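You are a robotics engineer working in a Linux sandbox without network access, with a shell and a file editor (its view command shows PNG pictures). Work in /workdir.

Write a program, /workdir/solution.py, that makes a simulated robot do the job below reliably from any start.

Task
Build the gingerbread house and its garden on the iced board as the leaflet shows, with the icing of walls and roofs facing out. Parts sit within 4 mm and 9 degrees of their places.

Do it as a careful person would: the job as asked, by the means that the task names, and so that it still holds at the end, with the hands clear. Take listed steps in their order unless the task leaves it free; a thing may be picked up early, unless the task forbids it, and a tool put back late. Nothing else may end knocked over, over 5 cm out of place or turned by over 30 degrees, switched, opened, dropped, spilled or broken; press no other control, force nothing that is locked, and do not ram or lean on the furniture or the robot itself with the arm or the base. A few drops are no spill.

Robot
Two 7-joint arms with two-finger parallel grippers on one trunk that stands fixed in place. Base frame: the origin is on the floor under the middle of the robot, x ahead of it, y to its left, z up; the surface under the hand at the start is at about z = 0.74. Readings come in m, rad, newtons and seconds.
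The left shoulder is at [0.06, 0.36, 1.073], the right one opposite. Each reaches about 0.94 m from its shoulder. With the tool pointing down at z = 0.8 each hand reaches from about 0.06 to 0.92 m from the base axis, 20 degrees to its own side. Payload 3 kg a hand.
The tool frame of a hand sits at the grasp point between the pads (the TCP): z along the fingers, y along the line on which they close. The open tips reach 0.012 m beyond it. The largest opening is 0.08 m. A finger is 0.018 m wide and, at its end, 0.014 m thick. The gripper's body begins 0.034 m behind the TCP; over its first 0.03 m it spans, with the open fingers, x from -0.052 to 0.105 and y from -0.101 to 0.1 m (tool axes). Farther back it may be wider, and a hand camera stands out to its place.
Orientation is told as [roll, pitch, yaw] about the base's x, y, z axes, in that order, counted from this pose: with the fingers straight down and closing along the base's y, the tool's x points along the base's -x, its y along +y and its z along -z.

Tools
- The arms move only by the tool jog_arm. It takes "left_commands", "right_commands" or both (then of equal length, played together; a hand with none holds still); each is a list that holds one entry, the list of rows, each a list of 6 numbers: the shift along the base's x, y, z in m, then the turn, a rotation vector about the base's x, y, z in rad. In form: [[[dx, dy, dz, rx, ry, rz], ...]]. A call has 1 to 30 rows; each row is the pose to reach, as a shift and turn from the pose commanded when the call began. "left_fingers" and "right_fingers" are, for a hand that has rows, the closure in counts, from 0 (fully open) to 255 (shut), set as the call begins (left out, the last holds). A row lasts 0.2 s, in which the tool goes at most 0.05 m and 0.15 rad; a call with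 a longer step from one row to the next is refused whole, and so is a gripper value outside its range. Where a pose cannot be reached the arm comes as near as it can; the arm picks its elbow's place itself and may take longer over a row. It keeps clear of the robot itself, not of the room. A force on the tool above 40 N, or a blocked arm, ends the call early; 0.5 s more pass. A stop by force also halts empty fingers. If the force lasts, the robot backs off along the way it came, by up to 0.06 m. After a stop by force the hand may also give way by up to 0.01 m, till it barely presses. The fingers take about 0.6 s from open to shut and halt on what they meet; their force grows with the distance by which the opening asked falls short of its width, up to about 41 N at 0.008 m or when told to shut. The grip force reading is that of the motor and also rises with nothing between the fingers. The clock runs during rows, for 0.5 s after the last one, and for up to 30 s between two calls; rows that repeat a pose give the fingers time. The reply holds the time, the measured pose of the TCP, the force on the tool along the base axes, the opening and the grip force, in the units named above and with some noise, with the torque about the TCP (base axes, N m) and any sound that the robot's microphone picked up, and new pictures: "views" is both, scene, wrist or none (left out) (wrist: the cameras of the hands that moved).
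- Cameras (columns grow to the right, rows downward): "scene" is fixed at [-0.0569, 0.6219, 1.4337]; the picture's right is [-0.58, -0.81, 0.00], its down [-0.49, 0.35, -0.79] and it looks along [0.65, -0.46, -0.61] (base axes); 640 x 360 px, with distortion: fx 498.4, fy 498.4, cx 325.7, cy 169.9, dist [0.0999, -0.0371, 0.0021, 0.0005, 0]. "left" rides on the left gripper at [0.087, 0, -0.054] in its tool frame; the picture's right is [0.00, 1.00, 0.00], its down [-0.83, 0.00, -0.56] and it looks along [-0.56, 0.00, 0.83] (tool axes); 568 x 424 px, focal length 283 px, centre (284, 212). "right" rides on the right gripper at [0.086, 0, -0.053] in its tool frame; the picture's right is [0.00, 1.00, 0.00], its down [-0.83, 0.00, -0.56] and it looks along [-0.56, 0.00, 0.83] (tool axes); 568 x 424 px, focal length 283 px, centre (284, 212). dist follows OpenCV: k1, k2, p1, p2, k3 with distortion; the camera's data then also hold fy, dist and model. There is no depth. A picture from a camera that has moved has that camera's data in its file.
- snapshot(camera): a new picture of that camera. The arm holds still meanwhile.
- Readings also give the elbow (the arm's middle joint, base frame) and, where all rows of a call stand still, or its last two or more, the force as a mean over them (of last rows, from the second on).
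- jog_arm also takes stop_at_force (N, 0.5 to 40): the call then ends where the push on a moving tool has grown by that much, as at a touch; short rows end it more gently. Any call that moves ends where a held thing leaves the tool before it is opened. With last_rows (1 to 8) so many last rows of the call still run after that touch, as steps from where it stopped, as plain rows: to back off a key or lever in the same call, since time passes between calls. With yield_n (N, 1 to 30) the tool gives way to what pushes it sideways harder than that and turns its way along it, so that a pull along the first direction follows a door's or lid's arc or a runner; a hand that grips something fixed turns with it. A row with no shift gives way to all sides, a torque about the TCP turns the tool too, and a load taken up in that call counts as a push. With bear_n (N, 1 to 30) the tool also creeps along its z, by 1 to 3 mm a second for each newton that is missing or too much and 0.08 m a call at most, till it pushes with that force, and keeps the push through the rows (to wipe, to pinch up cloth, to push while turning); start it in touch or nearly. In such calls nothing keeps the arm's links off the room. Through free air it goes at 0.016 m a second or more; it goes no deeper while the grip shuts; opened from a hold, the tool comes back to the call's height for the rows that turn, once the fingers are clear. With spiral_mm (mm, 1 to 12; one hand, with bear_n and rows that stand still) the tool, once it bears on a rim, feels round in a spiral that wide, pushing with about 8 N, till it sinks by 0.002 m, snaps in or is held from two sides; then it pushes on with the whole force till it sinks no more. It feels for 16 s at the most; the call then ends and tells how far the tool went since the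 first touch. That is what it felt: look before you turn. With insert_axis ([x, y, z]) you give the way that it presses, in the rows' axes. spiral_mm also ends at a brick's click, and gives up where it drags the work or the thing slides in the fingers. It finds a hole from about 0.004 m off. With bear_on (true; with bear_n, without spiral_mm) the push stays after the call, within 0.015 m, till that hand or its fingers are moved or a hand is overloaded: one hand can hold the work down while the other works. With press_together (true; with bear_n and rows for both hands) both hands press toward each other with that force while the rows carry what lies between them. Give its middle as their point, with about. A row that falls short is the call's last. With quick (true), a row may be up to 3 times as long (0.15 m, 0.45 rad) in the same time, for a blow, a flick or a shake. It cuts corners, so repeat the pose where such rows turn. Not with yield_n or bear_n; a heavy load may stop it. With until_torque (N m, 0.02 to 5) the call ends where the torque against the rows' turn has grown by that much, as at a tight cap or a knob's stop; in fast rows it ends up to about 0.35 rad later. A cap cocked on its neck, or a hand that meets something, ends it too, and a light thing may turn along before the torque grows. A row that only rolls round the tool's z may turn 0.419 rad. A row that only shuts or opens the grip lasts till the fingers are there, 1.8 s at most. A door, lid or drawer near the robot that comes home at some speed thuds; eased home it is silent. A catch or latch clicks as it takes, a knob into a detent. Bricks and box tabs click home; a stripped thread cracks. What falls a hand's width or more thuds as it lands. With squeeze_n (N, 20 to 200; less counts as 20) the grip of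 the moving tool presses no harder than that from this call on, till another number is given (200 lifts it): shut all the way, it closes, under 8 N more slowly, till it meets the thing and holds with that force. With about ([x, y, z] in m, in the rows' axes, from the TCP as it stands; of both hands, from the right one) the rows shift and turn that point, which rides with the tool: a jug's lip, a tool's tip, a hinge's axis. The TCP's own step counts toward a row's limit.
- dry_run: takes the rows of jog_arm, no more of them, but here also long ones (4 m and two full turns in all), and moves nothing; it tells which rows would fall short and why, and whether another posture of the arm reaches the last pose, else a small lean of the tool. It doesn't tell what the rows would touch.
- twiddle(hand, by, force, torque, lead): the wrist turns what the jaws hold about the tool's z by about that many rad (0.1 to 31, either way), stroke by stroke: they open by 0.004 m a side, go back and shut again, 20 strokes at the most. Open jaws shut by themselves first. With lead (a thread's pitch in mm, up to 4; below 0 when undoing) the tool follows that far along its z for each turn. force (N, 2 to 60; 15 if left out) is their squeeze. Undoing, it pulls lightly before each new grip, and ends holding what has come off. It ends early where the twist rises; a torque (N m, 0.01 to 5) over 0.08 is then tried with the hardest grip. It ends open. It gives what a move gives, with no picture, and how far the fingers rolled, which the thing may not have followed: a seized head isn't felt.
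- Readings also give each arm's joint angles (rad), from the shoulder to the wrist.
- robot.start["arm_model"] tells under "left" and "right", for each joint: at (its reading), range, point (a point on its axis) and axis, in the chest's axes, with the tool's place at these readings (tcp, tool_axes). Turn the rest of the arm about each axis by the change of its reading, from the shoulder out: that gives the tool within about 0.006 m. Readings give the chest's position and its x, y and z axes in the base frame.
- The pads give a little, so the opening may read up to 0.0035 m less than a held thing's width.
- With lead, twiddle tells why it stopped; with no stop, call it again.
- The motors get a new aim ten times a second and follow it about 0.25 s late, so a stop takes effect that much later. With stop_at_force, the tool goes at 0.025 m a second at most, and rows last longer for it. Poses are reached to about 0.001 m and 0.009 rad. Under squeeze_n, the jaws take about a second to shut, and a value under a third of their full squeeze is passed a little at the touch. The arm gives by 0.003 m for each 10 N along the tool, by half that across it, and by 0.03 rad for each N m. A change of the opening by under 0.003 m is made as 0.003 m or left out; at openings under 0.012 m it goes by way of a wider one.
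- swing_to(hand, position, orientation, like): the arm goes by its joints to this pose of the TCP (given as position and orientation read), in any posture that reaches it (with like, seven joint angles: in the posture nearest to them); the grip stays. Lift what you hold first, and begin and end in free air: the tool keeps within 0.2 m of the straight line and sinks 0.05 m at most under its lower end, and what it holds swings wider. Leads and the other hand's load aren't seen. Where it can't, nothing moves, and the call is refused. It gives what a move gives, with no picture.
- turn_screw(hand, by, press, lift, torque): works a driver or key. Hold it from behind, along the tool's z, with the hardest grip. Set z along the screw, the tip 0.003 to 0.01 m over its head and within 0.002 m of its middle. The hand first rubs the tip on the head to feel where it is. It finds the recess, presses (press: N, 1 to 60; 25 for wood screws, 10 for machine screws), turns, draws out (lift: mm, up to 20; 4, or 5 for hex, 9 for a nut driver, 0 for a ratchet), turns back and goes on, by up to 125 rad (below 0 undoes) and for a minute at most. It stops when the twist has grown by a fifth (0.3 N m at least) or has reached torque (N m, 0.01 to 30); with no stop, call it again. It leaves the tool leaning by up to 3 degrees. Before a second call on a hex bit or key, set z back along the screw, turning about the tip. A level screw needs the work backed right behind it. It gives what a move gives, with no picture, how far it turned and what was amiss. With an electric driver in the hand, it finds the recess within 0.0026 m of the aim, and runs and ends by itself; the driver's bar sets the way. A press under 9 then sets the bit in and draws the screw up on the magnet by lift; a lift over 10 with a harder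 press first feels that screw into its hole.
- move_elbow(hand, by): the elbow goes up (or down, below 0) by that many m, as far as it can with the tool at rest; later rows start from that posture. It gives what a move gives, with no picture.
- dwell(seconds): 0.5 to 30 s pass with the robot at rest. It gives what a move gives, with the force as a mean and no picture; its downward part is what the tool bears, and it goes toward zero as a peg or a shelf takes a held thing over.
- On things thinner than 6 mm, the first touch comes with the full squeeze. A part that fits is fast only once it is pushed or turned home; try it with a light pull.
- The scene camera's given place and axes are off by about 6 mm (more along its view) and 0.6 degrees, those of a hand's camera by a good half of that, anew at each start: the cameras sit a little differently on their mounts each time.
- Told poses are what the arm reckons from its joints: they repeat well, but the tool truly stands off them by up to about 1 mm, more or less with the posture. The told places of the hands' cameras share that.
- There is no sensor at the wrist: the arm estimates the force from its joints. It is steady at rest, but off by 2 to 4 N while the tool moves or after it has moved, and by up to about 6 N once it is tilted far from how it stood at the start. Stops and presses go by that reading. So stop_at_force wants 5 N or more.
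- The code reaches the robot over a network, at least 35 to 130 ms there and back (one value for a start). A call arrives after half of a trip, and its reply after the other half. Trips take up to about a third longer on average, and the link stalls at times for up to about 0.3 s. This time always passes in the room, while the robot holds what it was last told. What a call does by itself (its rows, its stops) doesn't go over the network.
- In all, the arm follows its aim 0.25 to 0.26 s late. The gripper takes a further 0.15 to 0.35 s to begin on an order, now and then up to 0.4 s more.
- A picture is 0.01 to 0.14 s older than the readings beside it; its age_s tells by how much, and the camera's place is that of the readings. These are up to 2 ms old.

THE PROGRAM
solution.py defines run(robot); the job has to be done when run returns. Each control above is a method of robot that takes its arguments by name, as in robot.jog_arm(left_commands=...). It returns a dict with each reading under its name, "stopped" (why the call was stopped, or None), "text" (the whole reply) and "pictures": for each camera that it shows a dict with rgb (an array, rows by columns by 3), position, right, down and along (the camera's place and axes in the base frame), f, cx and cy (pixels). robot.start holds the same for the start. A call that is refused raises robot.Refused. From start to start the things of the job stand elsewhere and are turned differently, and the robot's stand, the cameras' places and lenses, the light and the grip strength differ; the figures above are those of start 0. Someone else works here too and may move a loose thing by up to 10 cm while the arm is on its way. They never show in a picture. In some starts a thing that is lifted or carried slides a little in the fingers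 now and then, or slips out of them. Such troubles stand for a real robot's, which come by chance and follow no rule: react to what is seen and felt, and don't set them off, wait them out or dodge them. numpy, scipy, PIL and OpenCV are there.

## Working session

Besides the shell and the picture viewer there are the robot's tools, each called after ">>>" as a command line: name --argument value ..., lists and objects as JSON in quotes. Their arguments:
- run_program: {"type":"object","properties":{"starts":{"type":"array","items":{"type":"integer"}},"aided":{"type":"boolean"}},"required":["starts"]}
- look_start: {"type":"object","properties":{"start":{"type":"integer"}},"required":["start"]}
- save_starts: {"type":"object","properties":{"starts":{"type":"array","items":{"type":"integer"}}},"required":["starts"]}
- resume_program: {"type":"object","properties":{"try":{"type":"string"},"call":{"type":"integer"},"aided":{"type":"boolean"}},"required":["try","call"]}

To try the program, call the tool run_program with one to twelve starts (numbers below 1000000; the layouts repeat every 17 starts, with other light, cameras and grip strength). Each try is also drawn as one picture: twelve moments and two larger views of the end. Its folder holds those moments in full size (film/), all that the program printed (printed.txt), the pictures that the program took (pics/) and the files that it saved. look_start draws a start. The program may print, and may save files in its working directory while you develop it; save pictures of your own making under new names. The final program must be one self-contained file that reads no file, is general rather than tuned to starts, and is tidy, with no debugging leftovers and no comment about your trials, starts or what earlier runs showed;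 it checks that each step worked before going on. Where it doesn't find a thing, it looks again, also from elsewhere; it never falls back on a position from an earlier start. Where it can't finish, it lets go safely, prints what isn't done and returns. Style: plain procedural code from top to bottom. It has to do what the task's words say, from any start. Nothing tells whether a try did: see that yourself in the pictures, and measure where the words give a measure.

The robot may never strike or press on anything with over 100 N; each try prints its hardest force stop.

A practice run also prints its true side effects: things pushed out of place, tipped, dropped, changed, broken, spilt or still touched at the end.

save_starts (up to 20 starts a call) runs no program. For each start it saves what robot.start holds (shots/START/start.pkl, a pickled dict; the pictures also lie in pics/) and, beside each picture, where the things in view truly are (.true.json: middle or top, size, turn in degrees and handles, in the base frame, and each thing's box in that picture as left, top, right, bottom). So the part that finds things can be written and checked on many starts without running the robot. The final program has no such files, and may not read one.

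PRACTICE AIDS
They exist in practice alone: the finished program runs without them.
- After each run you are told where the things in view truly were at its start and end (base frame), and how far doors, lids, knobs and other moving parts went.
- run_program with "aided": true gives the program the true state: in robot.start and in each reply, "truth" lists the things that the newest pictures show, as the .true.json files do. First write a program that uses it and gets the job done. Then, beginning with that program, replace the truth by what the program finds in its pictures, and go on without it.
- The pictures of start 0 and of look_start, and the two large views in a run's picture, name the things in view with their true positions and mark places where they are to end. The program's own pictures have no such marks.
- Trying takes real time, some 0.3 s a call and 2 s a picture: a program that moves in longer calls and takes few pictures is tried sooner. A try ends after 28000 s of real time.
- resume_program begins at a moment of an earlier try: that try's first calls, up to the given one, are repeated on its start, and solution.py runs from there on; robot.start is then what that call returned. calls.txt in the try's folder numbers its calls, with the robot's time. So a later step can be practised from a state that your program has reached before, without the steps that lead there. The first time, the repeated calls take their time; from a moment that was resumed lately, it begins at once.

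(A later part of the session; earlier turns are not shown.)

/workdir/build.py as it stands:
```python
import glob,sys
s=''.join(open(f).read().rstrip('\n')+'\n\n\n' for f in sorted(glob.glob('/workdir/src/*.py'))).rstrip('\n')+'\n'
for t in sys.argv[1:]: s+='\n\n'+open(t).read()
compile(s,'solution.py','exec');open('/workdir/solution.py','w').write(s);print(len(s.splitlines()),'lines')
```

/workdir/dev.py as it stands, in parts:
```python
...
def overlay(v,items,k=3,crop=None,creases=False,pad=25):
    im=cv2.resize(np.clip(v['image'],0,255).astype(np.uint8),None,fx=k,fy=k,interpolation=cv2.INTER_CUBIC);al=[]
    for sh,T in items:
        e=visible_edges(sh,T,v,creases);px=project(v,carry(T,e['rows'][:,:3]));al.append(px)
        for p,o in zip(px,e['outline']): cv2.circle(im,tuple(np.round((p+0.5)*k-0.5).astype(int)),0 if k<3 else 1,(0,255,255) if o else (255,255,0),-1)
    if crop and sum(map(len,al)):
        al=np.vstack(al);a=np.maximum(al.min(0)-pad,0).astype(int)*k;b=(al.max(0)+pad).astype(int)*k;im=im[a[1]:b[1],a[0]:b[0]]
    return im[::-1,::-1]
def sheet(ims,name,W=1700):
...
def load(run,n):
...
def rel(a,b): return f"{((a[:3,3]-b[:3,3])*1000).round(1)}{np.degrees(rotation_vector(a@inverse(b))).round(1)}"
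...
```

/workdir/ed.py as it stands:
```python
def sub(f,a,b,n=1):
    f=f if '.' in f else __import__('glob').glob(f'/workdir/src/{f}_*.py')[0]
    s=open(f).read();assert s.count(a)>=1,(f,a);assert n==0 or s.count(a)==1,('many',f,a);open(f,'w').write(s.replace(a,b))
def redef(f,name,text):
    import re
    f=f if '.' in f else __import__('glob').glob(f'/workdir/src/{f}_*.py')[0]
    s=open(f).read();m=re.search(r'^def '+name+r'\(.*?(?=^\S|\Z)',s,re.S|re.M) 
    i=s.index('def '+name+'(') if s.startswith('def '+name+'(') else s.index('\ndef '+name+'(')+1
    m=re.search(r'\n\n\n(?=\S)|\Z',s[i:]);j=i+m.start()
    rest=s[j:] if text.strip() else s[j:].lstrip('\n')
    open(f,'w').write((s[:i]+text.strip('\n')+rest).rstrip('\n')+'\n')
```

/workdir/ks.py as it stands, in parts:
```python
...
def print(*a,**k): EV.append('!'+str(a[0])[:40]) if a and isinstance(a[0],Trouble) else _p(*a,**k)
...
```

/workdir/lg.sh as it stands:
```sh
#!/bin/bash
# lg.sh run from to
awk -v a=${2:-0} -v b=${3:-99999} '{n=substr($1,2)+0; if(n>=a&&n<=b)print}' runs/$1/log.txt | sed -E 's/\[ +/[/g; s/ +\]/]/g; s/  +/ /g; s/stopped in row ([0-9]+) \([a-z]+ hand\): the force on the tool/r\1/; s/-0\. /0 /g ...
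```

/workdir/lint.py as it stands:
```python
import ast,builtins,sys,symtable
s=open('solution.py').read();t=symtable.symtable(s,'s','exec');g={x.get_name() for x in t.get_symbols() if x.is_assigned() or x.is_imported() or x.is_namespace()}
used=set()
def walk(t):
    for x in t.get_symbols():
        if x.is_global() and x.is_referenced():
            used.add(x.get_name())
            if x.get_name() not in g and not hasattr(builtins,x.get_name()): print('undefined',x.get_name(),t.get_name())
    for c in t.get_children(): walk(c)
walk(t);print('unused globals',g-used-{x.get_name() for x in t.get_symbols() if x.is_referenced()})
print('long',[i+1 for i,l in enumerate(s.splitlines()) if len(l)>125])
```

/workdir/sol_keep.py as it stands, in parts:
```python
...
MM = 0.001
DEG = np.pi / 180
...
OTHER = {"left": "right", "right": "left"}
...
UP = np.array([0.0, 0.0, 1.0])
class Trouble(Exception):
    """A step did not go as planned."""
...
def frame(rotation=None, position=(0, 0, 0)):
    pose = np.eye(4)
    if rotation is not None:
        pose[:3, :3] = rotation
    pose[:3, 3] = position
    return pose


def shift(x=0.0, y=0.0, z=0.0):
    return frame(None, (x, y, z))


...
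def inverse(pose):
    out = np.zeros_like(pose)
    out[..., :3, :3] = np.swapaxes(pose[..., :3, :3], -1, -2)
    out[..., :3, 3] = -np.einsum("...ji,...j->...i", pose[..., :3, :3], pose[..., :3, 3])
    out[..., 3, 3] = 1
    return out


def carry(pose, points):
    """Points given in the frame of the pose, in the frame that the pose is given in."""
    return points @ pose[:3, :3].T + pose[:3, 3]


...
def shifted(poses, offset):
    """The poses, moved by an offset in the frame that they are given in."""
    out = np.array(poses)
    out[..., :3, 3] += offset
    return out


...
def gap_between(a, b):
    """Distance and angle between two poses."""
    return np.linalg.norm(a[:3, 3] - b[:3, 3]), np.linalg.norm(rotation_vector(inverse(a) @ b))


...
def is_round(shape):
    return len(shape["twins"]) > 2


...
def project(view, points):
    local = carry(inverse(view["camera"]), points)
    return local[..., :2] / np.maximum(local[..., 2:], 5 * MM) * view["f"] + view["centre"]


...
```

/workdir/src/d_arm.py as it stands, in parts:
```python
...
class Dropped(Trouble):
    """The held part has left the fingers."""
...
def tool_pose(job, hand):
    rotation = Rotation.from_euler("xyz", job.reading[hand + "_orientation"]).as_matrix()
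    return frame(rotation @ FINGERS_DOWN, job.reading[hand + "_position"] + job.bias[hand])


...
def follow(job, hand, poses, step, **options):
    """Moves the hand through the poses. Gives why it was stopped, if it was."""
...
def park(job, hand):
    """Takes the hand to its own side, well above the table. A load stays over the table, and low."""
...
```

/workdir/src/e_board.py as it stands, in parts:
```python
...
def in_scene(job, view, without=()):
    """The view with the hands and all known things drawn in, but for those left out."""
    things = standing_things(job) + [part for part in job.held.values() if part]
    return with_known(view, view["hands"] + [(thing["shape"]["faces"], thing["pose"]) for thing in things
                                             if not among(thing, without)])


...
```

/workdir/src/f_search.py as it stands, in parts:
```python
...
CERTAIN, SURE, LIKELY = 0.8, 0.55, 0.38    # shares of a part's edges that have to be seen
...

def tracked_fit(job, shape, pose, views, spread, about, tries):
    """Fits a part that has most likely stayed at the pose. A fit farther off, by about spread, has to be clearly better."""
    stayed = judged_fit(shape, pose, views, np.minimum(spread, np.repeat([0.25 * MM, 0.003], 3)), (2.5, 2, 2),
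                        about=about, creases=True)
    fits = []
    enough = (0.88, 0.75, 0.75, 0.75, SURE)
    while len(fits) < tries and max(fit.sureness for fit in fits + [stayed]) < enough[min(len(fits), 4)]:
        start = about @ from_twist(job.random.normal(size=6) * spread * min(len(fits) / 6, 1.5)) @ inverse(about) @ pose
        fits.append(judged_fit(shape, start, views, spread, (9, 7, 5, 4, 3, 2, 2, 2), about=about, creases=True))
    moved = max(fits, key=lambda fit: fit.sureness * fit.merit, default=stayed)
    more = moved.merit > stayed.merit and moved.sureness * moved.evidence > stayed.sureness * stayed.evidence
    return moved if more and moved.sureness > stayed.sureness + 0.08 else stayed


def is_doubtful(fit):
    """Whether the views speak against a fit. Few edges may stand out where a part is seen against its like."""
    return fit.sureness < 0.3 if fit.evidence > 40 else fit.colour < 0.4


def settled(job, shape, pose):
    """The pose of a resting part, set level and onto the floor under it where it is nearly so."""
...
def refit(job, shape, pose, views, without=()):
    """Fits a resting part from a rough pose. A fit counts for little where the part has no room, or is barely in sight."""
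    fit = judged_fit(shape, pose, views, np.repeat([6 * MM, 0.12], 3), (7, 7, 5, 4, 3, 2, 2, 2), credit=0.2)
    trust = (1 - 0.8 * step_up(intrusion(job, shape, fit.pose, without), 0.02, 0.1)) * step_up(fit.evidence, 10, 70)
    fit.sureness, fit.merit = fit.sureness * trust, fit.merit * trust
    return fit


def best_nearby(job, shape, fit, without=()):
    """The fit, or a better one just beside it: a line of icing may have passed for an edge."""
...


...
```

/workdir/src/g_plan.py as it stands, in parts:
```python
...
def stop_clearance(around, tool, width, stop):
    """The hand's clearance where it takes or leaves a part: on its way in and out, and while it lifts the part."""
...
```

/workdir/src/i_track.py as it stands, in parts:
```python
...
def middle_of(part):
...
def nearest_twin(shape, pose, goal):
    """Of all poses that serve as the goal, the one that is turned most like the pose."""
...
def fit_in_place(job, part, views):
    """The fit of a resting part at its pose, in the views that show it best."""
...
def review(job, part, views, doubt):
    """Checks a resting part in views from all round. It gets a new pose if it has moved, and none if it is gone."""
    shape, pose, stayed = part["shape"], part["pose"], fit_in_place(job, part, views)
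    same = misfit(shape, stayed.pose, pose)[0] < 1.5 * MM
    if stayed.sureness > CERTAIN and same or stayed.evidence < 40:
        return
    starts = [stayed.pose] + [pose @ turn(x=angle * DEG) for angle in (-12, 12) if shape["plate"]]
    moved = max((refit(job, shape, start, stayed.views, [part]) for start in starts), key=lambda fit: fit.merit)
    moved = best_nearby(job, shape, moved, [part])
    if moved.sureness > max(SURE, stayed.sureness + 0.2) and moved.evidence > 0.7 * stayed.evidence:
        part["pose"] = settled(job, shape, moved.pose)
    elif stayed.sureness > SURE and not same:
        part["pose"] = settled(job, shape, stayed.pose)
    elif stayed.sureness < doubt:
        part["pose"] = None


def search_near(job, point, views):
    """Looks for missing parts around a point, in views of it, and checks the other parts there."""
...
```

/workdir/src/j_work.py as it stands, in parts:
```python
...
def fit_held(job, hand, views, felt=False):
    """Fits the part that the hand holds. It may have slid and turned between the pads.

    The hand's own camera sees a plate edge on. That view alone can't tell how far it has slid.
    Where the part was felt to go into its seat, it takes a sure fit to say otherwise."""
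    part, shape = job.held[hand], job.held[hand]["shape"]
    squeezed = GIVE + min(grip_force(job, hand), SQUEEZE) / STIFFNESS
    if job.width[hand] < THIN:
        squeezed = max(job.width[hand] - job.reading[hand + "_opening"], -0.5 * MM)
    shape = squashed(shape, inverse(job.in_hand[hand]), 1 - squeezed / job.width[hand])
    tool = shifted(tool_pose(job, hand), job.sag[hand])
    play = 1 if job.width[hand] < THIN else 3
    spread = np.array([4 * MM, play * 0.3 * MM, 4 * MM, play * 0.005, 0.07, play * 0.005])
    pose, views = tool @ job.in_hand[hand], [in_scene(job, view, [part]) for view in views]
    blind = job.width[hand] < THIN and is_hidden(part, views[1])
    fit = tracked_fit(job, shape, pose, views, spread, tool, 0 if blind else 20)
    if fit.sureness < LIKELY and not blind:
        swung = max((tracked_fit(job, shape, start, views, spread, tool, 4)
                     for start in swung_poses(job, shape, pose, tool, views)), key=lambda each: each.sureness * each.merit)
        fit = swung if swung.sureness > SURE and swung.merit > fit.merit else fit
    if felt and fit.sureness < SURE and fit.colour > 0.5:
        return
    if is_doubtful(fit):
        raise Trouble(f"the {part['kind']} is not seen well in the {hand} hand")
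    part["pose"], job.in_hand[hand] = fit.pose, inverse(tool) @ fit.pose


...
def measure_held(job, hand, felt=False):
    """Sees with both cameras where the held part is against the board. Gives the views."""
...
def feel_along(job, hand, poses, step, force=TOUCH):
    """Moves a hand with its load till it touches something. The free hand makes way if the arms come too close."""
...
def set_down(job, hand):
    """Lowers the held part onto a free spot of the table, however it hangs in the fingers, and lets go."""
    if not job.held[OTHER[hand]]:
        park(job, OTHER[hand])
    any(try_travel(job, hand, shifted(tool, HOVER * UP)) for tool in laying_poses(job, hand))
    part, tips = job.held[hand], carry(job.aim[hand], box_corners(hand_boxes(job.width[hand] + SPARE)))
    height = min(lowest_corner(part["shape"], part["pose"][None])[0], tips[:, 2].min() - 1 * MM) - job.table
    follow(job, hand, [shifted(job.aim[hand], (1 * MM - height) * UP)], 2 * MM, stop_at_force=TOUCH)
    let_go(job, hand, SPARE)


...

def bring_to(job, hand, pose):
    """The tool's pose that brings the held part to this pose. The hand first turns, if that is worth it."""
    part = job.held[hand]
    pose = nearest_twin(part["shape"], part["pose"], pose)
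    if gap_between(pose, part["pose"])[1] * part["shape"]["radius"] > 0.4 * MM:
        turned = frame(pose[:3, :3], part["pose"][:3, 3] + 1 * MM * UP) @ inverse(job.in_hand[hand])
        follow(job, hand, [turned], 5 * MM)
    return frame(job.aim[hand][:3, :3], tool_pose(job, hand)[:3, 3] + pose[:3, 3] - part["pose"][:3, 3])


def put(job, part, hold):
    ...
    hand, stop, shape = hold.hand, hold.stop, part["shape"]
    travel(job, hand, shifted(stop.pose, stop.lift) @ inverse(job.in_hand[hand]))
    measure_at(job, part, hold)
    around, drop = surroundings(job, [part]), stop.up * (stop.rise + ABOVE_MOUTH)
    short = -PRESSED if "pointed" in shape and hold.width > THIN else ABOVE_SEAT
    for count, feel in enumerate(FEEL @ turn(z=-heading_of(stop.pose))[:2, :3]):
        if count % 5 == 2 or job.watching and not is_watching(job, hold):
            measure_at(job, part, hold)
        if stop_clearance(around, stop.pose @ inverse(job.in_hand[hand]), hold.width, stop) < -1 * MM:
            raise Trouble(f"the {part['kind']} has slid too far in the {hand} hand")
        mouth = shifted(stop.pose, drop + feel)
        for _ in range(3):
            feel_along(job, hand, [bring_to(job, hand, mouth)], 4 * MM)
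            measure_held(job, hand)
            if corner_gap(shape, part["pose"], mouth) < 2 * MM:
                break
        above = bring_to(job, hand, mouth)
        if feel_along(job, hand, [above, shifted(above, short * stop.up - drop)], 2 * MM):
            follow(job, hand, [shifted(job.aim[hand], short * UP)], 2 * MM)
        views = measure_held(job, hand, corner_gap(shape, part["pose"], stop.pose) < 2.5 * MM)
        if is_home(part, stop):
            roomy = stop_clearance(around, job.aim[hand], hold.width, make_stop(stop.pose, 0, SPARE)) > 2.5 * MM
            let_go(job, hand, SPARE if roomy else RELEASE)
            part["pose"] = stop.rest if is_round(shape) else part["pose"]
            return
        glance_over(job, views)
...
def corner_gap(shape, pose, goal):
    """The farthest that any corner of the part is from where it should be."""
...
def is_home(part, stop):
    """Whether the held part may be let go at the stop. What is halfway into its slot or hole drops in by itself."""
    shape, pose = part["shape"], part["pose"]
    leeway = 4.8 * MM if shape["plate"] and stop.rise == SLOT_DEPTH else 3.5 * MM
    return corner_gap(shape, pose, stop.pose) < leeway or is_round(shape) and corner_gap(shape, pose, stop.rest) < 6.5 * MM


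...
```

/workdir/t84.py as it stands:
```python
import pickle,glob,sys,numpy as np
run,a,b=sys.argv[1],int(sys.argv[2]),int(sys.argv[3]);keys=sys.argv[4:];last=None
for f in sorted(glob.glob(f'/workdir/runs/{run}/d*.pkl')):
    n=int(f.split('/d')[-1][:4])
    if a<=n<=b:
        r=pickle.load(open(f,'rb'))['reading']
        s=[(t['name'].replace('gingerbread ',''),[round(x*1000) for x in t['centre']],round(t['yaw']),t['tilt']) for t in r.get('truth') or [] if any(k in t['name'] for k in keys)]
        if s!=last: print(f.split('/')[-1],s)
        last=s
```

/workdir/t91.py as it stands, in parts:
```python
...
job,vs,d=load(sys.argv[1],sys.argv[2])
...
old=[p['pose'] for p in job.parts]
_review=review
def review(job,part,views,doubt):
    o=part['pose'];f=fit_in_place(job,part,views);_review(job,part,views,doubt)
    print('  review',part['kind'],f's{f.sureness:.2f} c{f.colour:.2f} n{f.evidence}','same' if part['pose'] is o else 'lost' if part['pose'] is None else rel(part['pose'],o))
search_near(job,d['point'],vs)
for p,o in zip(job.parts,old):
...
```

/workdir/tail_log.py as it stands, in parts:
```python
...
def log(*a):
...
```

```bash
cd /workdir; cp -r src bak/src13; cat > e30.py <<'E'
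from ed import *
redef('j','bring_to','''
def bring_to(job, hand, stop, offset, around):
    """The tool's pose that brings the held part to the stop, with an offset. The hand first turns, if that is worth it."""
    part = job.held[hand]
    seat = nearest_twin(part["shape"], part["pose"], stop.pose)
    angle = gap_between(seat, part["pose"])[1]
    if angle > 14 * DEG or stop_clearance(around, seat @ inverse(job.in_hand[hand]), job.width[hand], stop) < -1 * MM:
        raise Trouble(f"the {part['kind']} has slid too far in the {hand} hand")
    if angle * part["shape"]["radius"] > 0.4 * MM:
        follow(job, hand, [frame(seat[:3, :3], part["pose"][:3, 3] + 1 * MM * UP) @ inverse(job.in_hand[hand])], 5 * MM)
    return frame(job.aim[hand][:3, :3], tool_pose(job, hand)[:3, 3] + seat[:3, 3] + offset - part["pose"][:3, 3])
''')
sub('j','''        if stop_clearance(around, stop.pose @ inverse(job.in_hand[hand]), hold.width, stop) < -1 * MM:
            raise Trouble(f"the {part['kind']} has slid too far in the {hand} hand")
        mouth = shifted(stop.pose, drop + feel)
        for _ in range(3):
            feel_along(job, hand, [bring_to(job, hand, mouth)], 4 * MM)
            measure_held(job, hand)
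            if corner_gap(shape, part["pose"], mouth) < 2 * MM:
                break
        above = bring_to(job, hand, mouth)
''','''        for _ in range(3):
            feel_along(job, hand, [bring_to(job, hand, stop, drop + feel, around)], 4 * MM)
            measure_held(job, hand)
            if corner_gap(shape, part["pose"], shifted(stop.pose, drop + feel)) < 2 * MM:
                break
        above = bring_to(job, hand, stop, drop + feel, around)
''')
sub('j','''corner_gap(shape, pose, stop.rest) < 6.5 * MM''','''corner_gap(shape, pose, stop.rest) < 4.8 * MM''')
sub('j','''    if fit.sureness < LIKELY and not blind:''','''    if fit.sureness < SURE and not blind:''')
sub('j','''    if is_doubtful(fit):
        raise Trouble(f"the {part['kind']} has not stayed where it was let go")
''','''    if is_round(part["shape"]) and fit.sureness < CERTAIN and corner_gap(part["shape"], fit.pose, part["pose"]) > 2.5 * MM:
        raise Dropped(f"the {part['kind']} may have tipped over")
    if is_doubtful(fit):
        raise Trouble(f"the {part['kind']} has not stayed where it was let go")
''')
sub('i','''        if not job.held[OTHER[hand]]:
            park(job, OTHER[hand])
        views +=''','''        park(job, OTHER[hand])
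        views +=''')
sub('i','''stayed.views, [part]) for start in starts), key=lambda fit: fit.merit)
    moved = best_nearby(job, shape, moved, [part])''','''stayed.views, job.parts) for start in starts), key=lambda fit: fit.merit)
    moved = best_nearby(job, shape, moved, job.parts)''')
E
python e30.py; python build.py; python lint.py; export OMP_NUM_THREADS=1 OPENBLAS_NUM_THREADS=1; sed -i 's/^_review=review/_review=review;import builtins/; s/^def review(job,part,views,doubt):/def review(job,part,views,doubt):/' t91.py; grep -n "exec" dev.py | head -2; python - <<'E'
s=open('/workdir/t91.py').read().replace("search_near(job,d['point'],vs)","import dev;dev.review=review\nsearch_near(job,d['point'],vs)")
open('/workdir/t91.py','w').write(s)
E
python t91.py 042_start174 0834_near
```

```text
2898 lines
unused globals {'run'}
long []
2:for f in sorted(glob.glob('/workdir/src/*.py')): exec(compile(open(f).read(),f,'exec'))
[('gingerbread side wall', [0.711, 0.133, 0.792], 180.0, 1), ('gingerbread side wall', [0.711, 0.067, 0.792], 0.0, 1), ('gingerbread door gable', [0.668, 0.101, 0.814], -90.0, 3), ('gingerbread window gable', [0.754, 0.101, 0.814], 90.0, 2), ('gingerbread roof', [0.726, 0.065, 0.848], -90.0, 45), ('gingerbread roof', [0.718, 0.137, 0.848], -90.0, 45), ('gingerbread ridge', [0.714, 0.101, 0.865], 0.0, 0), ('gingerbread chimney', [0.715, 0.101, 0.89], 90.0, 0)]
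  review chimney s0.17 c0.67 n170 same
  review roof s0.59 c1.00 n215 [8.3 1.4 0.7][-0.2  0.1 -0.1]
  review roof s0.00 c0.57 n4 same
  review tall fir tip s0.28 c0.45 n474 same
  review short fir tip s0.00 c0.57 n0 same
  review door s0.00 c0.57 n0 same
  review red gumdrop s0.00 c0.57 n0 same
  review red gumdrop s0.00 c0.57 n0 same
  review chimney s0.17 c0.67 n169 lost
  review ridge s0.61 c1.00 n279 [ 2.  -0.5  0.6][-0.   0.  -0.8]
  review roof s0.76 c1.00 n271 same
  review roof s0.20 c0.87 n117 lost
  review tall fir tip s0.28 c0.45 n474 same
  review short fir tip s0.00 c0.00 n34 same
  review door s0.00 c0.57 n0 same
  review red gumdrop s0.00 c0.57 n0 same
  review red gumdrop s0.00 c0.57 n0 same
roof [8.3 1.4 0.7][-0.2  0.1 -0.1] [0.717 0.136 0.848]
roof [ 40.   63.2 -17.9][158.9  -2.3 -13.4] [0.744 0.086 0.783]
ridge [ 2.  -0.5  0.6][-0.   0.  -0.8] [0.711 0.1   0.865]
chimney False False
```

```bash
cd /workdir; export OMP_NUM_THREADS=1 OPENBLAS_NUM_THREADS=1; cat > t92.py <<'E'
from dev import *
import sys
job,vs,d=load('042_start174','0834_near')
for kind,k,off in(('chimney',0,(5,1,0)),('roof',0,(15,1,0)),('roof',1,(15,1,0))):
    p=[p for p in job.parts if p['kind']==kind][k];print(kind,middle_of(p))
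    st=fit_in_place(job,p,vs);print(' stayed',st.sureness,st.evidence,rel(st.pose,p['pose']))
    for o in (np.zeros(3),np.array(off)*MM):
        f=refit(job,p['shape'],shifted(p['pose'],o),st.views,job.parts);print('  ',o,f'{f.sureness:.2f} c{f.colour:.2f} n{f.evidence} m{f.merit*1e3:.3f}',rel(f.pose,p['pose']))
    t=time.time();f=tracked_fit(job,p['shape'],p['pose'],st.views,np.repeat([5*MM,0.03],3),shift(*middle_of(p)),20);print('   tracked',f'{f.sureness:.2f} c{f.colour:.2f} n{f.evidence} m{f.merit*1e3:.3f}',rel(f.pose,p['pose']),time.time()-t)
E
python t92.py
```

```text
chimney [0.709 0.1   0.89 ]
 stayed 0.16744110934207249 170 [-0.  -0.1 -0. ][ 0.  0. -0.]
   [0. 0. 0.] 0.48 c0.56 n149 m0.031 [4.1 0.8 0. ][ 2.   2.1 -0.2]
   [0.005 0.001 0.   ] 0.46 c0.56 n151 m0.030 [4.  1.5 0.3][3.1 2.2 0.3]
   tracked 0.67 c0.79 n151 m0.305 [ 4.8 -0.7 -0.5][-0.3  1.   0.1] 0.1878063678741455
roof [0.709 0.135 0.848]
 stayed 0.5909090909090909 215 [-2.1  1.3  0.5][-0.1  0.3 -0.2]
   [0. 0. 0.] 0.45 c0.79 n218 m0.686 [-2.4  1.4  0.7][-0.2  0.2 -0.2]
   [0.015 0.001 0.   ] 0.79 c0.97 n246 m2.433 [8.3 1.4 0.7][-0.2  0.1 -0.2]
   tracked 0.58 c1.00 n218 m2.574 [-2.3  1.4  0.7][-0.2  0.2 -0.2] 0.20136713981628418
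roof [0.709 0.065 0.847]
 stayed 0.0 4 [-0.  0. -0.][-0. -0. -0.]
   [0. 0. 0.] 0.00 c0.57 n3 m0.000 [-0.1  0.2 -0.3][-0.  -0.1 -0.1]
   [0.015 0.001 0.   ] 0.07 c0.77 n19 m0.013 [14.4  0.1  0.6][-0.2 -1.3 -1. ]
   tracked 0.00 c0.57 n4 m0.000 [-0.  0. -0.][-0. -0. -0.] 0.12892556190490723
```

```bash
cd /workdir; export OMP_NUM_THREADS=1 OPENBLAS_NUM_THREADS=1; cat > e31.py <<'E'
from ed import *
sub('i','''stayed.views, job.parts) for start in starts), key=lambda fit: fit.merit)
    moved = best_nearby(job, shape, moved, job.parts)''','''stayed.views, [part]) for start in starts), key=lambda fit: fit.merit)
    moved = best_nearby(job, shape, moved, [part])''')
sub('i','''    elif stayed.sureness < doubt:
        part["pose"] = None
''','''    elif stayed.sureness < doubt:
        nudged = tracked_fit(job, shape, pose, stayed.views, np.repeat([5 * MM, 0.03], 3), shift(*middle_of(part)), 12)
        part["pose"] = settled(job, shape, nudged.pose) if nudged.sureness > SURE and nudged.evidence > 60 else None
''')
E
python e31.py; python build.py; python lint.py; python t91.py 042_start174 0834_near | tail -14; ./lg.sh 042_start168 0 9999 190 | grep -n -B7 -A3 TROUBLE | cut -c1-190
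```

```text
2899 lines
unused globals {'run'}
long []
  review red gumdrop s0.00 c0.57 n0 same
  review red gumdrop s0.00 c0.57 n0 same
  review chimney s0.17 c0.67 n169 [ 5.1 -0.6 -0.5][-0.   0.   0.1]
  review ridge s0.80 c1.00 n203 [ 2.  -0.5  0.6][-0.   0.  -0.8]
  review roof s0.82 c1.00 n249 same
  review roof s0.00 c0.26 n9 same
  review tall fir tip s0.28 c0.45 n474 same
  review short fir tip s0.11 c0.25 n4 same
  review door s0.00 c0.57 n0 same
  review red gumdrop s0.00 c0.57 n0 same
  review red gumdrop s0.00 c0.57 n0 same
roof [8.3 1.4 0.7][-0.2  0.1 -0.1] [0.717 0.136 0.848]
ridge [ 2.  -0.5  0.6][-0.   0.  -0.8] [0.711 0.1   0.865]
chimney [ 5.1 -0.6 -0.5][-0.   0.   0.1] [0.714 0.099 0.889]
127-[497 930s] held s0.67 n229 stay/5 ch [0.3 0. -0.1][0. -0.1 -0.] goal [-0.1 1.4 -0.3][0.2 -0.1 -0.2] TRUE[1.3 0.5 0.7] y0 tilt1
128-[501 935s] PLACED tall fir tip s0.75 n314 MOVED from 0.66/5 [0. 0.4 -0.2][0 0.2 0.8] TRUE[1. 1.5 0.6] y0 tilt0
129-[501 935s] STEP short fir tip
130-[501 935s] PLAN short fir tip 2s r w32 p[0 0 48] z[0 0. -1.] c1.8 g8.0 s0.0 > r w32 p[0 0 48] z[0. 0. -1.] c1.9 g5.6 s0.0 GOAL
131-[507 952s] watch 3s ('[624.4 215.8 971.8][116.6 30.9 17.6]', False)
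132-[508 952s] grip s0.70 c1.0 n160 stay/2 [0.4 0. 0.3][0 0. -0.] TRUE[0.4 0.2 0.3] y-90 tilt0
133-[512 960s] opening 0.0305 w32.0 12.1 F [0.9, -1.3, 5.4]
134:[513 962s] TROUBLE the short fir tip slipped out of the right hand s0.70 n160
135-[544 1024s] search short fir tip None
136-[544 1024s] search short fir tip None
137-[544 1024s] NEAR [0.85 -0.29 0.76] 2s missing ['short fir tip'] 0
138-[579 1086s] TABLE 2s missing [] 0
139-[579 1086s] STEP short fir tip
140-[579 1086s] PLAN short fir tip 38s r w32 p[0 -8 44] z[0. 0. -1.] c4.1 g0.9 s0.0 > MEET l w50 p[0 11 11] z[0.35 -0.9 -0.24] c2.5[0.62 0.27 0.99]
141-[584 1124s] grip s0.77 c1.0 n228 stay/2 [-0.6 -0.4 0.2][0 0. -0.2] TRUE[-2.5 6.5 0.4] y53 tilt90
142-[588 1131s] opening 0.0305 w32.0 12.3 F [0.8, 0.0, 3.7]
143-[591 1133s] STOP right stopped in row 12 (right hand): the held thing left the tool; the comm F [0.6, 0.0, 1.5] at [0.656, -0.2117, 0.8508]
144:[591 1136s] TROUBLE the short fir tip slipped out of the right hand s0.77 n228
145-[623 1207s] search short fir tip s0.88 [668.8 -255.8 743.4][-88.7 12.3 -11.8]
146-[623 1207s] NEAR [0.65 -0.22 0.76] 4s missing [] 0
147-[623 1207s] STEP short fir tip
--
151-[623 1207s] try without ['fence', 'fence', 'red gumdrop'] False
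152-[623 1207s] try without ['fence', 'fence', 'red gumdrop', 'yellow gumdrop'] False
153-[623 1207s] PLAN short fir tip 0s None
154-[623 1207s] TURN short fir tip 202s None
155-[623 1207s] ROUGH short fir tip 4s r w66 p[-4 -10 33] z[-0.04 0.02 -1.] c2.5 g1.6 s0.0
156-[628 1242s] grip s0.78 c1.0 n231 MOVED from 0.66/2 [1.6 -0.2 0.1][0.2 0.1 -0.3] TRUE[5.5 2. 0.4] y164 tilt90
157-[630 1244s] STOP right r4 changed by as muc F [-0.3, -0.6, 1.0] at [0.6771, -0.223, 0.7647]
158:[631 1247s] TROUBLE the right hand did not get hold of the short fir tip: r4 changed by as much as was asked; the commanded pose now lies on the row's line, as far along as the tool got 
159-[662 1313s] REVIEW short fir tip [-1.4 0.3 -0.1][-0.2 -0.1 0.1] s0.86
160-[662 1313s] NEAR [0.68 -0.22 0.76] 2s missing [] 0
161-[662 1313s] STEP short fir tip
```

```bash
cd /workdir; export OMP_NUM_THREADS=1 OPENBLAS_NUM_THREADS=1; sed -n '508,515p;586,592p' runs/042_start168/calls.txt | cut -c1-260; python t84.py 042_start168 500 630 "short fir tip" 2>&1 | head -20; grep -h "TROUBLE.*slipped" runs/03[3-9]_*/log.txt runs/04*/log.txt | sed -E 's/.*TROUBLE the (.*) slipped.*/\1/' | sort | uniq -c; grep -c "TROUBLE.*slipped" runs/03[3-9]_*/log.txt runs/04*/log.txt | tr '\n' ' ' | sed 's/runs.//g; s/.log.txt//g'; ./lg.sh 042_start168 631 760 190 | grep -v ' held\|watch\|try without' | head -24
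```

```text
508 952.5 s jog_arm
509 955.1 s jog_arm
510 957.3 s jog_arm
511 958.9 s jog_arm
512 959.6 s jog_arm
513 961.6 s jog_arm
514 961.7 s dry_run
515 964.9 s jog_arm
586 1129.0 s jog_arm
587 1130.4 s jog_arm
588 1131.1 s jog_arm
589 1133.1 s jog_arm
590 1133.3 s dry_run
591 1136.3 s jog_arm
592 1136.4 s dry_run
d0501_placed.pkl [('short fir tip', [855, -285, 777], -90, 0)]
d0513_trouble.pkl [('short fir tip', [855, -284, 805], -89, 0)]
d0544_near.pkl [('short fir tip', [741, -413, 743], 53, 90)]
d0591_trouble.pkl [('short fir tip', [679, -224, 743], 164, 90)]
      2 door gable
      1 fence
      1 roof
      2 short fir tip
      5 side wall
      3 window gable
034_start139:0 035_start139:0 036_start139:0 037_start152:3 037_start155:3 037_start158:1 037_start163:4 038_start163:0 039_start163:0 040_start163:0 041_start138:0 041_start139:0 041_start163:1 041_start164:0 041_start165:0 041_start166:0 042_start167:0 042_start168:2 042_start169:0 042_start170:0 042_start171:0 042_start174:0 [631 1247s] TROUBLE the right hand did not get hold of the short fir tip: r4 changed by as much as was asked; the commanded pose now lies on the row's line, as far along as the tool got s0.7
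[662 1313s] REVIEW short fir tip [-1.4 0.3 -0.1][-0.2 -0.1 0.1] s0.86
[662 1313s] NEAR [0.68 -0.22 0.76] 2s missing [] 0
[662 1313s] STEP short fir tip
[662 1313s] PLAN short fir tip 0s None
[662 1313s] PLAN short fir tip 0s None
[662 1313s] TURN short fir tip 202s None
[662 1313s] ROUGH short fir tip 4s r w68 p[5 -10 33] z[0.12 0. -0.99] c2.7 g1.6 s0.0
[666 1354s] grip s0.84 c1.0 n160 stay/2 [0. -0.4 -0.][0 0 0.] TRUE[7. 2.1 0.6] y164 tilt90
[670 1362s] opening 0.0625 w68.2 5.0 F [1.0, -0.6, 1.5]
[671 1364s] SETDOWN right
[706 1438s] search short fir tip s0.79 [628.4 -187.4 742.5][76.6 -55.3 -56.1]
[706 1438s] NEAR [0.6 -0.2 0.76] 4s missing [] 0
[706 1438s] STEP short fir tip
[706 1438s] PLAN short fir tip 3s l w32 p[0 -12 46] z[0.67 0.22 -0.71] c4.8 g0.9 s0.0 > l w32 p[0 -12 46] z[0.71 0 -0.71] c5.4 g4.8 s0.0 REST
[716 1470s] grip s0.81 c1.0 n234 stay/2 [-0.3 -0.3 -0.1][0 0. -0.] TRUE[-0.8 -5. 1.7] y-71 tilt90
[720 1476s] opening 0.0302 w32.0 9.7 F [-1.2, 1.4, 1.5]
[738 1504s] PLACED short fir tip s0.70 n295 MOVED from 0.54/5 [-0.8 -0.3 0.][0. 0 -0.4] TRUE[1.3 0.4 -0.4] y90 tilt1
[738 1504s] STEP short fir tip
[738 1504s] PLAN short fir tip 2s r w32 p[0 0 48] z[0. 0. -1.] c1.3 g8.0 s0.0 > r w32 p[0 0 48] z[0. 0. -1.] c2.4 g5.6 s0.0 GOAL
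[748 1532s] grip s0.83 c1.0 n158 MOVED from 0.72/2 [0.5 0.9 -0.2][0.6 -0.1 0.4] TRUE[0.9 -0.4 -0.1] y90 tilt1
[752 1539s] opening 0.0305 w32.0 8.0 F [-1.1, -0.1, 2.4]
```

```bash
cd /workdir; export OMP_NUM_THREADS=1 OPENBLAS_NUM_THREADS=1; cat > t93.py <<'E'
from dev import *
import re,sys
n=0
for f in sorted(glob.glob('runs/03[3-9]_*/log.txt')+glob.glob('runs/04*/log.txt')):
    run=f.split('/')[1]
    for l in open(f):
        m=re.match(r'\[(\d+) .*? held s(\S+) n(\d+)',l)
        if m and 0.38<=float(m[2])<0.55:
            try: job,vs,d=load(run,f'{int(m[1]):04d}_held')
            except Exception: continue
            hand=d['hand'];p=job.held[hand];n+=1
            tool=shifted(tool_pose(job,hand),job.sag[hand]);job.in_hand[hand]=inverse(tool)@d['start'];p['pose']=d['start']
            try: fit_held(job,hand,vs)
            except Trouble as e: print(run,m[1],e);continue
            g=corner_gap(p['shape'],p['pose'],d['fit'])
            if g>2*MM: print(run,m[1],p['kind'],m[2],f'{g*1e3:.1f}',rel(p['pose'],nearest_twin(p['shape'],p['pose'],d['fit'])),l[l.find('TRUE'):].strip())
print(n)
E
timeout 550 python t93.py
```

```text
041_start138 599 tall fir tip 0.51 2.6 [ 0.6 -0.9  0.4][ 0.9 -1.  -0.4] TRUE[-0.1  0.4  1. ] yaw0.0 tilt0
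041_start138 760 yellow gumdrop 0.53 7.0 [-1.4  0.9  2.6][ -2.9 -10.3   0. ] TRUE[ 35.5  60.6 -10.3] yaw81.0 tilt0
041_start165 368 chimney 0.47 3.6 [-0.8  0.2  2.6][-0.3 -1.7 -0. ] TRUE[-0.4 -0.   3.3] yaw91.0 tilt1
041_start165 372 chimney 0.49 4.8 [-0.8  0.6  3.4][-0.1 -2.2  1.6] TRUE[-0.4  0.1  2.7] yaw90.0 tilt2
041_start165 586 yellow gumdrop 0.49 9.9 [ 1.8 -1.3  1.1][-16.2 -22.8   0. ] TRUE[ 34.4   0.2 -29.3] yaw-170.0 tilt0
041_start165 589 yellow gumdrop 0.40 3.8 [-0.6  0.3  1.2][-4.8 -4.2  0. ] TRUE[ 34.8   0.  -11.7] yaw-170.0 tilt0
041_start165 592 yellow gumdrop 0.43 5.2 [-3.8  3.   1.4][3. 3. 0.] TRUE[34.  -0.5 -2.9] yaw-170.0 tilt0
042_start174 762 yellow gumdrop 0.51 8.5 [ 2.3 -1.1  1.3][ -8.6 -23.6  -0.7] TRUE[ 30.9  64.7 -30.3] yaw-108.0 tilt0
042_start174 770 yellow gumdrop 0.48 2.7 [-0.3  0.3 -1.6][1.8 4.6 0. ] TRUE[34.9 61.9 -5.1] yaw-108.0 tilt0
042_start174 792 yellow gumdrop 0.41 12.8 [ 0.2 -0.7  5.8][ -9.1 -25.4  -0.5] TRUE[ 36.2  61.6 -26.6] yaw-108.0 tilt0
042_start174 796 yellow gumdrop 0.39 12.4 [ 0.4 -0.4  5.4][ -8.4 -26.4   0.2] TRUE[ 36.6  60.7 -11.7] yaw-108.0 tilt0
042_start174 813 yellow gumdrop 0.46 22.5 [13.4 -3.8 -0.7][-19.7 -66.9  -1.2] TRUE[ 35.9   0.8 -11.6] yaw151.0 tilt0
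30
```

```bash
cd /workdir; export OMP_NUM_THREADS=1 OPENBLAS_NUM_THREADS=1; cat > t94.py <<'E'
from dev import *
import sys
ims=[]
for a in sys.argv[1:]:
    run,n=a.split(':');job,vs,d=load(run,f'{int(n):04d}_held')
    hand=d['hand'];p=job.held[hand]
    tool=shifted(tool_pose(job,hand),job.sag[hand]);job.in_hand[hand]=inverse(tool)@d['start'];p['pose']=d['start']
    fit_held(job,hand,vs)
    for v in vs[:2]:
        v=in_scene(job,v,[p])
        for T in(d['fit'],p['pose']):
            c=project(v,carry(d['fit'],p['shape']['middle'])[None])[0].astype(int);r=int(p['shape']['radius']*283/np.linalg.norm(v['camera'][:3,3]-middle_of(p))*1.3)+6
            k=max(2,int(170/r));im=overlay(v,[(p['shape'],T)],k)[::-1,::-1]
            ims.append(im[max(c[1]-r,0)*k:(c[1]+r)*k,max(c[0]-r,0)*k:(c[0]+r)*k][::-1,::-1])
sheet(ims,'a',1400)
E
python t94.py 041_start138:760 041_start165:586 041_start165:592; ./lg.sh 041_start165 570 600 190
```

```text
[575 1126s] watch 7s ('[801.4 258.5 922.3][107.3 -61.7 -36.1]', False)
[576 1127s] grip s0.91 c1.0 n89 MOVED from 0.70/2 [-0.7 1. 0.][0.4 -0.1 0.] TRUE[34.4 211.8 13.4] y-170 tilt0
[580 1135s] opening 0.0157 w17.2 11.7 F [-0.1, -0.7, 0.7]
[586 1146s] held s0.49 n89 stay/5 ch [0.1 0. 0.2][0 0. -0.] goal [-0.2 -0.4 26.1][0.1 0.1 -0.] TRUE[34.4 0.2 -29.3] y-170 tilt0
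[589 1149s] held s0.40 n89 stay/21 ch [-0.2 0.1 -0.2][0 0. 0.] goal [-0.5 -0.3 8.5][0.1 0.2 -0.] TRUE[34.8 0. -11.7] y-170 tilt0
[592 1153s] held s0.43 n56 MOVED from 0.27/21 ch [0.9 0.5 -1.][-0.7 -0.9 -0.] goal [0.5 0.1 -0.3][-0.6 -0.8 0.] TRUE[34. -0.5 -2.9] y-170 tilt0
[596 1158s] PLACED yellow gumdrop s0.85 n115 stay/2 [-0.2 0.3 -2.6][0 -0.1 0.] TRUE[34.5 -0.5 -0.6] y-170 tilt0
[596 1158s] STEP right yellow gumdrop
[596 1158s] PLAN yellow gumdrop 6s l w17 p[0 -5 23] z[0. 0. -1.] c1.2 g8.0 s0.0 > l w17 p[0 -5 23] z[0 0. -1.] c1.3 g4.5 s0.0 GOAL
```

View /workdir/pics/a.png

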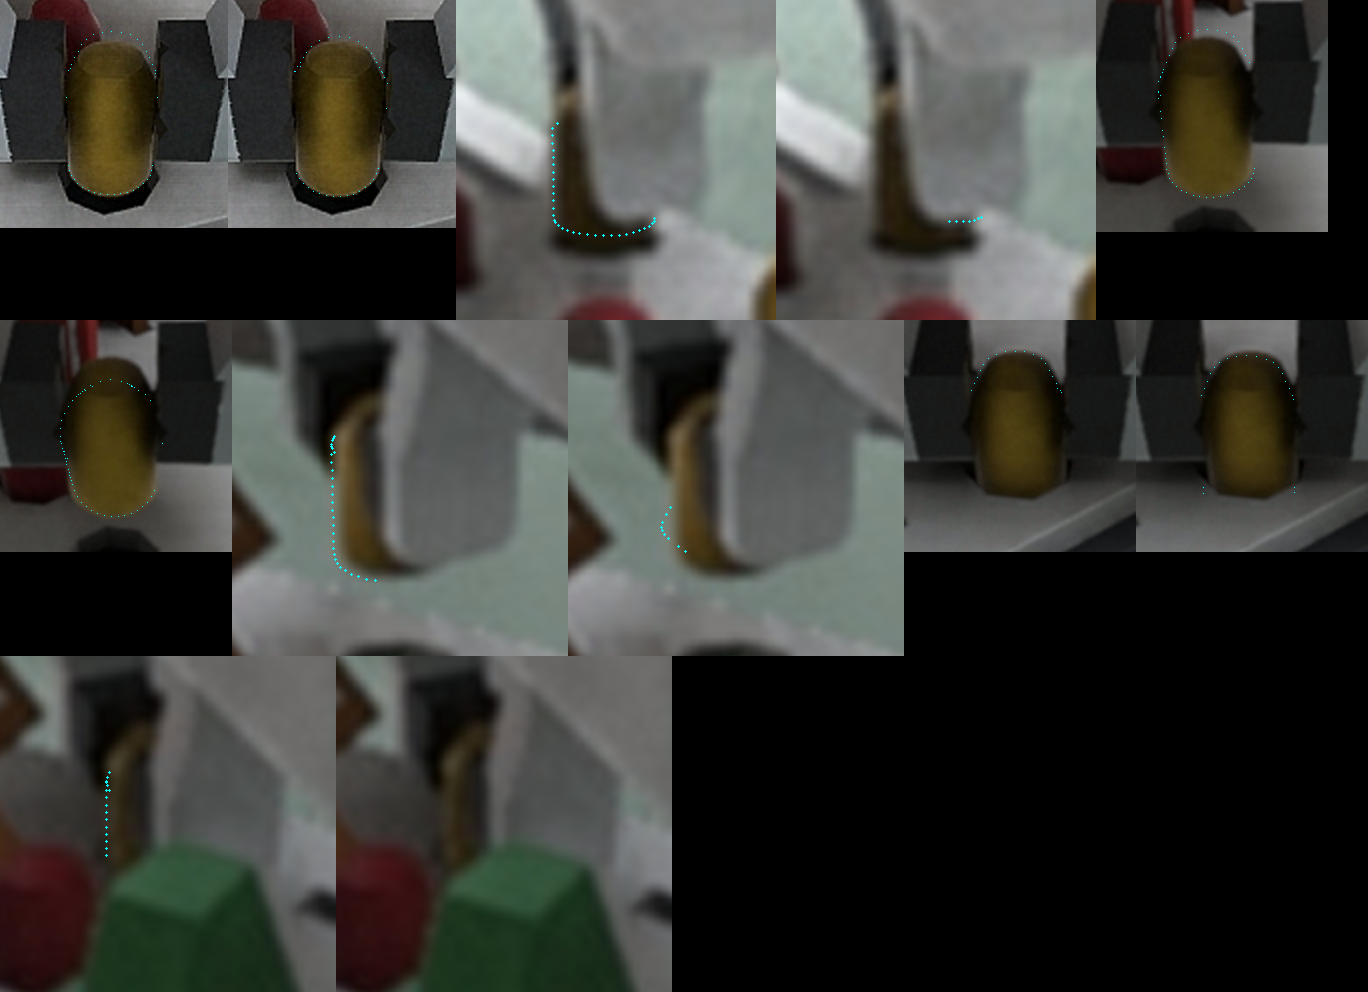

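```bash
cd /workdir; export OMP_NUM_THREADS=1 OPENBLAS_NUM_THREADS=1; cat > e32.py <<'E'
from ed import *
sub('f','''    more = moved.merit > stayed.merit and moved.sureness * moved.evidence > stayed.sureness * stayed.evidence
    return moved if more and moved.sureness > stayed.sureness + 0.08 else stayed
''','''    return moved if is_better(moved, stayed, 0.08) else stayed
''')
sub('f','''def tracked_fit(job''','''def is_better(fit, rival, margin):
    """Whether a fit is surer than its rival by that margin, and not just because it has fewer edges in sight."""
    return (fit.sureness > rival.sureness + margin and fit.merit > rival.merit
            and fit.sureness * fit.evidence > rival.sureness * rival.evidence)


def tracked_fit(job''')
sub('j','''swung.sureness > SURE and swung.merit > fit.merit else fit''','''swung.sureness > SURE and is_better(swung, fit, 0.15) else fit''')
E
python e32.py; python build.py; python lint.py; sed -i 's/0.38<=float(m\[2\])<0.55/float(m[2])<0.55/; s/03\[3-9\]_/0[23][0-9]_/' t93.py; timeout 560 python t93.py
```

```text
2904 lines
unused globals {'run'}
long []
020_start123 546 roof 0.41 15.5 [-4.3  7.5  6.9][ 0.9 -2.   2.2] TRUE[-0.7  4.3 13.7] yaw-91.0 tilt41
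020_start123 553 roof 0.53 10.4 [-4.8 -5.5 -5.8][ 0.   0.8 -0.8] TRUE[-3.1 -1.   8.4] yaw-87.0 tilt45
020_start123 558 roof 0.38 5.5 [-3.1  1.9  1.6][ 0.4  1.5 -1.2] TRUE[-3.2  2.5 10.2] yaw-94.0 tilt47
020_start123 567 roof 0.40 5.3 [ 5.1 -0.   0.6][-1.7 -0.3  0.2] TRUE[-0.5 -1.9  8.7] yaw-95.0 tilt45
020_start123 597 roof 0.35 8.1 [ 4.5 -4.6 -4. ][-0.6 -0.4  0.4] TRUE[ 1.3 -6.5  2.7] yaw-86.0 tilt42
020_start123 604 the roof is not seen well in the left hand
020_start123 609 roof 0.45 3.4 [-3.3  0.  -0. ][ 0.   0.1 -0.1] TRUE[ 3.4 -3.4  5.6] yaw-86.0 tilt41
020_start123 613 roof 0.37 6.1 [-4.  -3.  -1.9][-1.   0.8 -0.6] TRUE[ 3.4 -4.3  4.6] yaw-87.0 tilt45
020_start125 408 roof 0.54 3.6 [-2.4  1.5  1.4][-0.4  0.4 -0.4] TRUE[-2.8 -3.5  6.5] yaw87.0 tilt43
020_start127 282 roof 0.44 3.2 [0.1 1.7 1.1][ 0.8 -1.   0.2] TRUE[ 2.3 -3.4 12.2] yaw-90.0 tilt45
020_start127 412 short fir foot 0.41 9.8 [-0.1 -1.8  0.3][-10.1  -0.1   0.1] TRUE[-1.   6.4 -0.9] yaw-90.0 tilt21
020_start127 716 red gumdrop 0.38 29.1 [ 1.8 15.  15.2][120.9  -8.4  -4.6] TRUE[  50.3 -264.5   -7.3] yaw-97.0 tilt0
023_start127 647 short fir tip 0.52 2.2 [-0.2  0.1 -0.4][-1.7 -0.3 -0.3] TRUE[-0.9  0.3  0.5] yaw0.0 tilt0
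023_start129 634 short fir tip 0.41 2.8 [-0.3 -0.2 -0.2][-2.  -1.2  1. ] TRUE[-1.6  3.8  1.2] yaw180.0 tilt2
025_start127 530 red gumdrop 0.45 10.7 [ 5.1 -1.3 -7. ][ 8.4 26.4  0.1] TRUE[  4.   58.6 -36.5] yaw-120.0 tilt0
027_start138 632 red gumdrop 0.44 5.4 [-1.3 -1.4 -4.7][-1.7  2.4  0. ] TRUE[ 0.2 60.5 -4.5] yaw70.0 tilt0
027_start138 692 yellow gumdrop 0.52 7.9 [-0.2  0.3  2.3][ -6.1 -15.3  -0.1] TRUE[ 35.5  60.2 -11.2] yaw70.0 tilt0
027_start138 696 yellow gumdrop 0.54 7.6 [-1.6  1.3  3.2][ -1.3 -11.4   0.9] TRUE[34.9 60.6 -9.6] yaw70.0 tilt0
027_start139 416 the door is not seen well in the left hand
027_start139 452 the door is not seen well in the left hand
027_start139 463 door 0.53 5.1 [4.2 2.2 0.1][ 4.5 -6.1 -0.1] TRUE[ 1.6 -0.1  0.2] yaw35.0 tilt4
027_start139 501 the door is not seen well in the left hand
027_start151 586 short fir tip 0.11 82.1 [  0.9  36.5 -36.4][140.4  -1.6   0.9] TRUE[ 0.7 14.9 23.2] yaw0.0 tilt1
029_start137 494 short fir tip 0.42 2.1 [-0.1 -1.8 -0.5][-0.2  0.7 -0.5] TRUE[-0.7  0.2  0.2] yaw-1.0 tilt0
029_start138 1555 tall fir tip 0.47 2.6 [-0.7  0.8 -2.3][ 0.1  0.2 -0.1] TRUE[-0.3 -0.7  1.2] yaw0.0 tilt1
029_start139 1167 door 0.13 44.3 [  1.7 -16.4 -20.6][ 78.8 -28.1  32.2] TRUE[2.8 9.6 2.8] yaw-18.0 tilt90
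029_start145 618 red gumdrop 0.42 32.4 [-12.9   0.4  -3.8][ -0.4 128.5   1.2] TRUE[-23.9 441.7 -36. ] yaw-58.0 tilt0
029_start145 622 red gumdrop 0.41 24.1 [-17.3  -0.3  12.6][ 0.5 76.1 -0.2] TRUE[-29.9 441.6 -23.9] yaw-58.0 tilt0
029_start145 625 red gumdrop 0.44 23.7 [-16.7  -0.1  12.9][ 0.8 73.8 -0.2] TRUE[-29.6 441.3 -20.4] yaw-58.0 tilt0
037_start163 667 window gable 0.07 52.4 [  0.2  34.  -25.5][20.2 -0.   0.2] TRUE[ -0.3  15.7 -15.6] yaw91.0 tilt2
041_start138 760 yellow gumdrop 0.53 7.0 [-1.4  0.9  2.6][ -2.9 -10.3   0. ] TRUE[ 35.5  60.6 -10.3] yaw81.0 tilt0
041_start163 667 the short fir tip is not seen well in the right hand
041_start165 368 chimney 0.47 3.6 [-0.8  0.2  2.6][-0.3 -1.7 -0. ] TRUE[-0.4 -0.   3.3] yaw91.0 tilt1
041_start165 372 chimney 0.49 4.8 [-0.8  0.6  3.4][-0.1 -2.2  1.6] TRUE[-0.4  0.1  2.7] yaw90.0 tilt2
041_start165 589 yellow gumdrop 0.40 3.8 [-0.6  0.3  1.2][-4.8 -4.2  0. ] TRUE[ 34.8   0.  -11.7] yaw-170.0 tilt0
041_start165 592 yellow gumdrop 0.43 5.2 [-3.8  3.   1.4][3. 3. 0.] TRUE[34.  -0.5 -2.9] yaw-170.0 tilt0
042_start169 454 short fir foot 0.24 18.7 [  0.2  10.8 -12.1][28.3  0.   0.2] TRUE[-0.4 -0.4  1.8] yaw-90.0 tilt27
042_start174 762 yellow gumdrop 0.51 4.6 [-2.1  0.5  0.7][-1.6 -5.  -0.2] TRUE[ 30.9  64.7 -30.3] yaw-108.0 tilt0
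042_start174 770 yellow gumdrop 0.48 2.7 [-0.3  0.3 -1.6][1.8 4.6 0. ] TRUE[34.9 61.9 -5.1] yaw-108.0 tilt0
042_start174 792 yellow gumdrop 0.41 12.8 [ 0.2 -0.7  5.8][ -9.1 -25.4  -0.5] TRUE[ 36.2  61.6 -26.6] yaw-108.0 tilt0
042_start174 796 yellow gumdrop 0.39 3.4 [ 1.9 -0.4 -1.9][ 0.5  1.6 -0. ] TRUE[ 36.6  60.7 -11.7] yaw-108.0 tilt0
042_start174 813 yellow gumdrop 0.46 22.5 [13.4 -3.8 -0.7][-19.7 -66.9  -1.2] TRUE[ 35.9   0.8 -11.6] yaw151.0 tilt0
210
```

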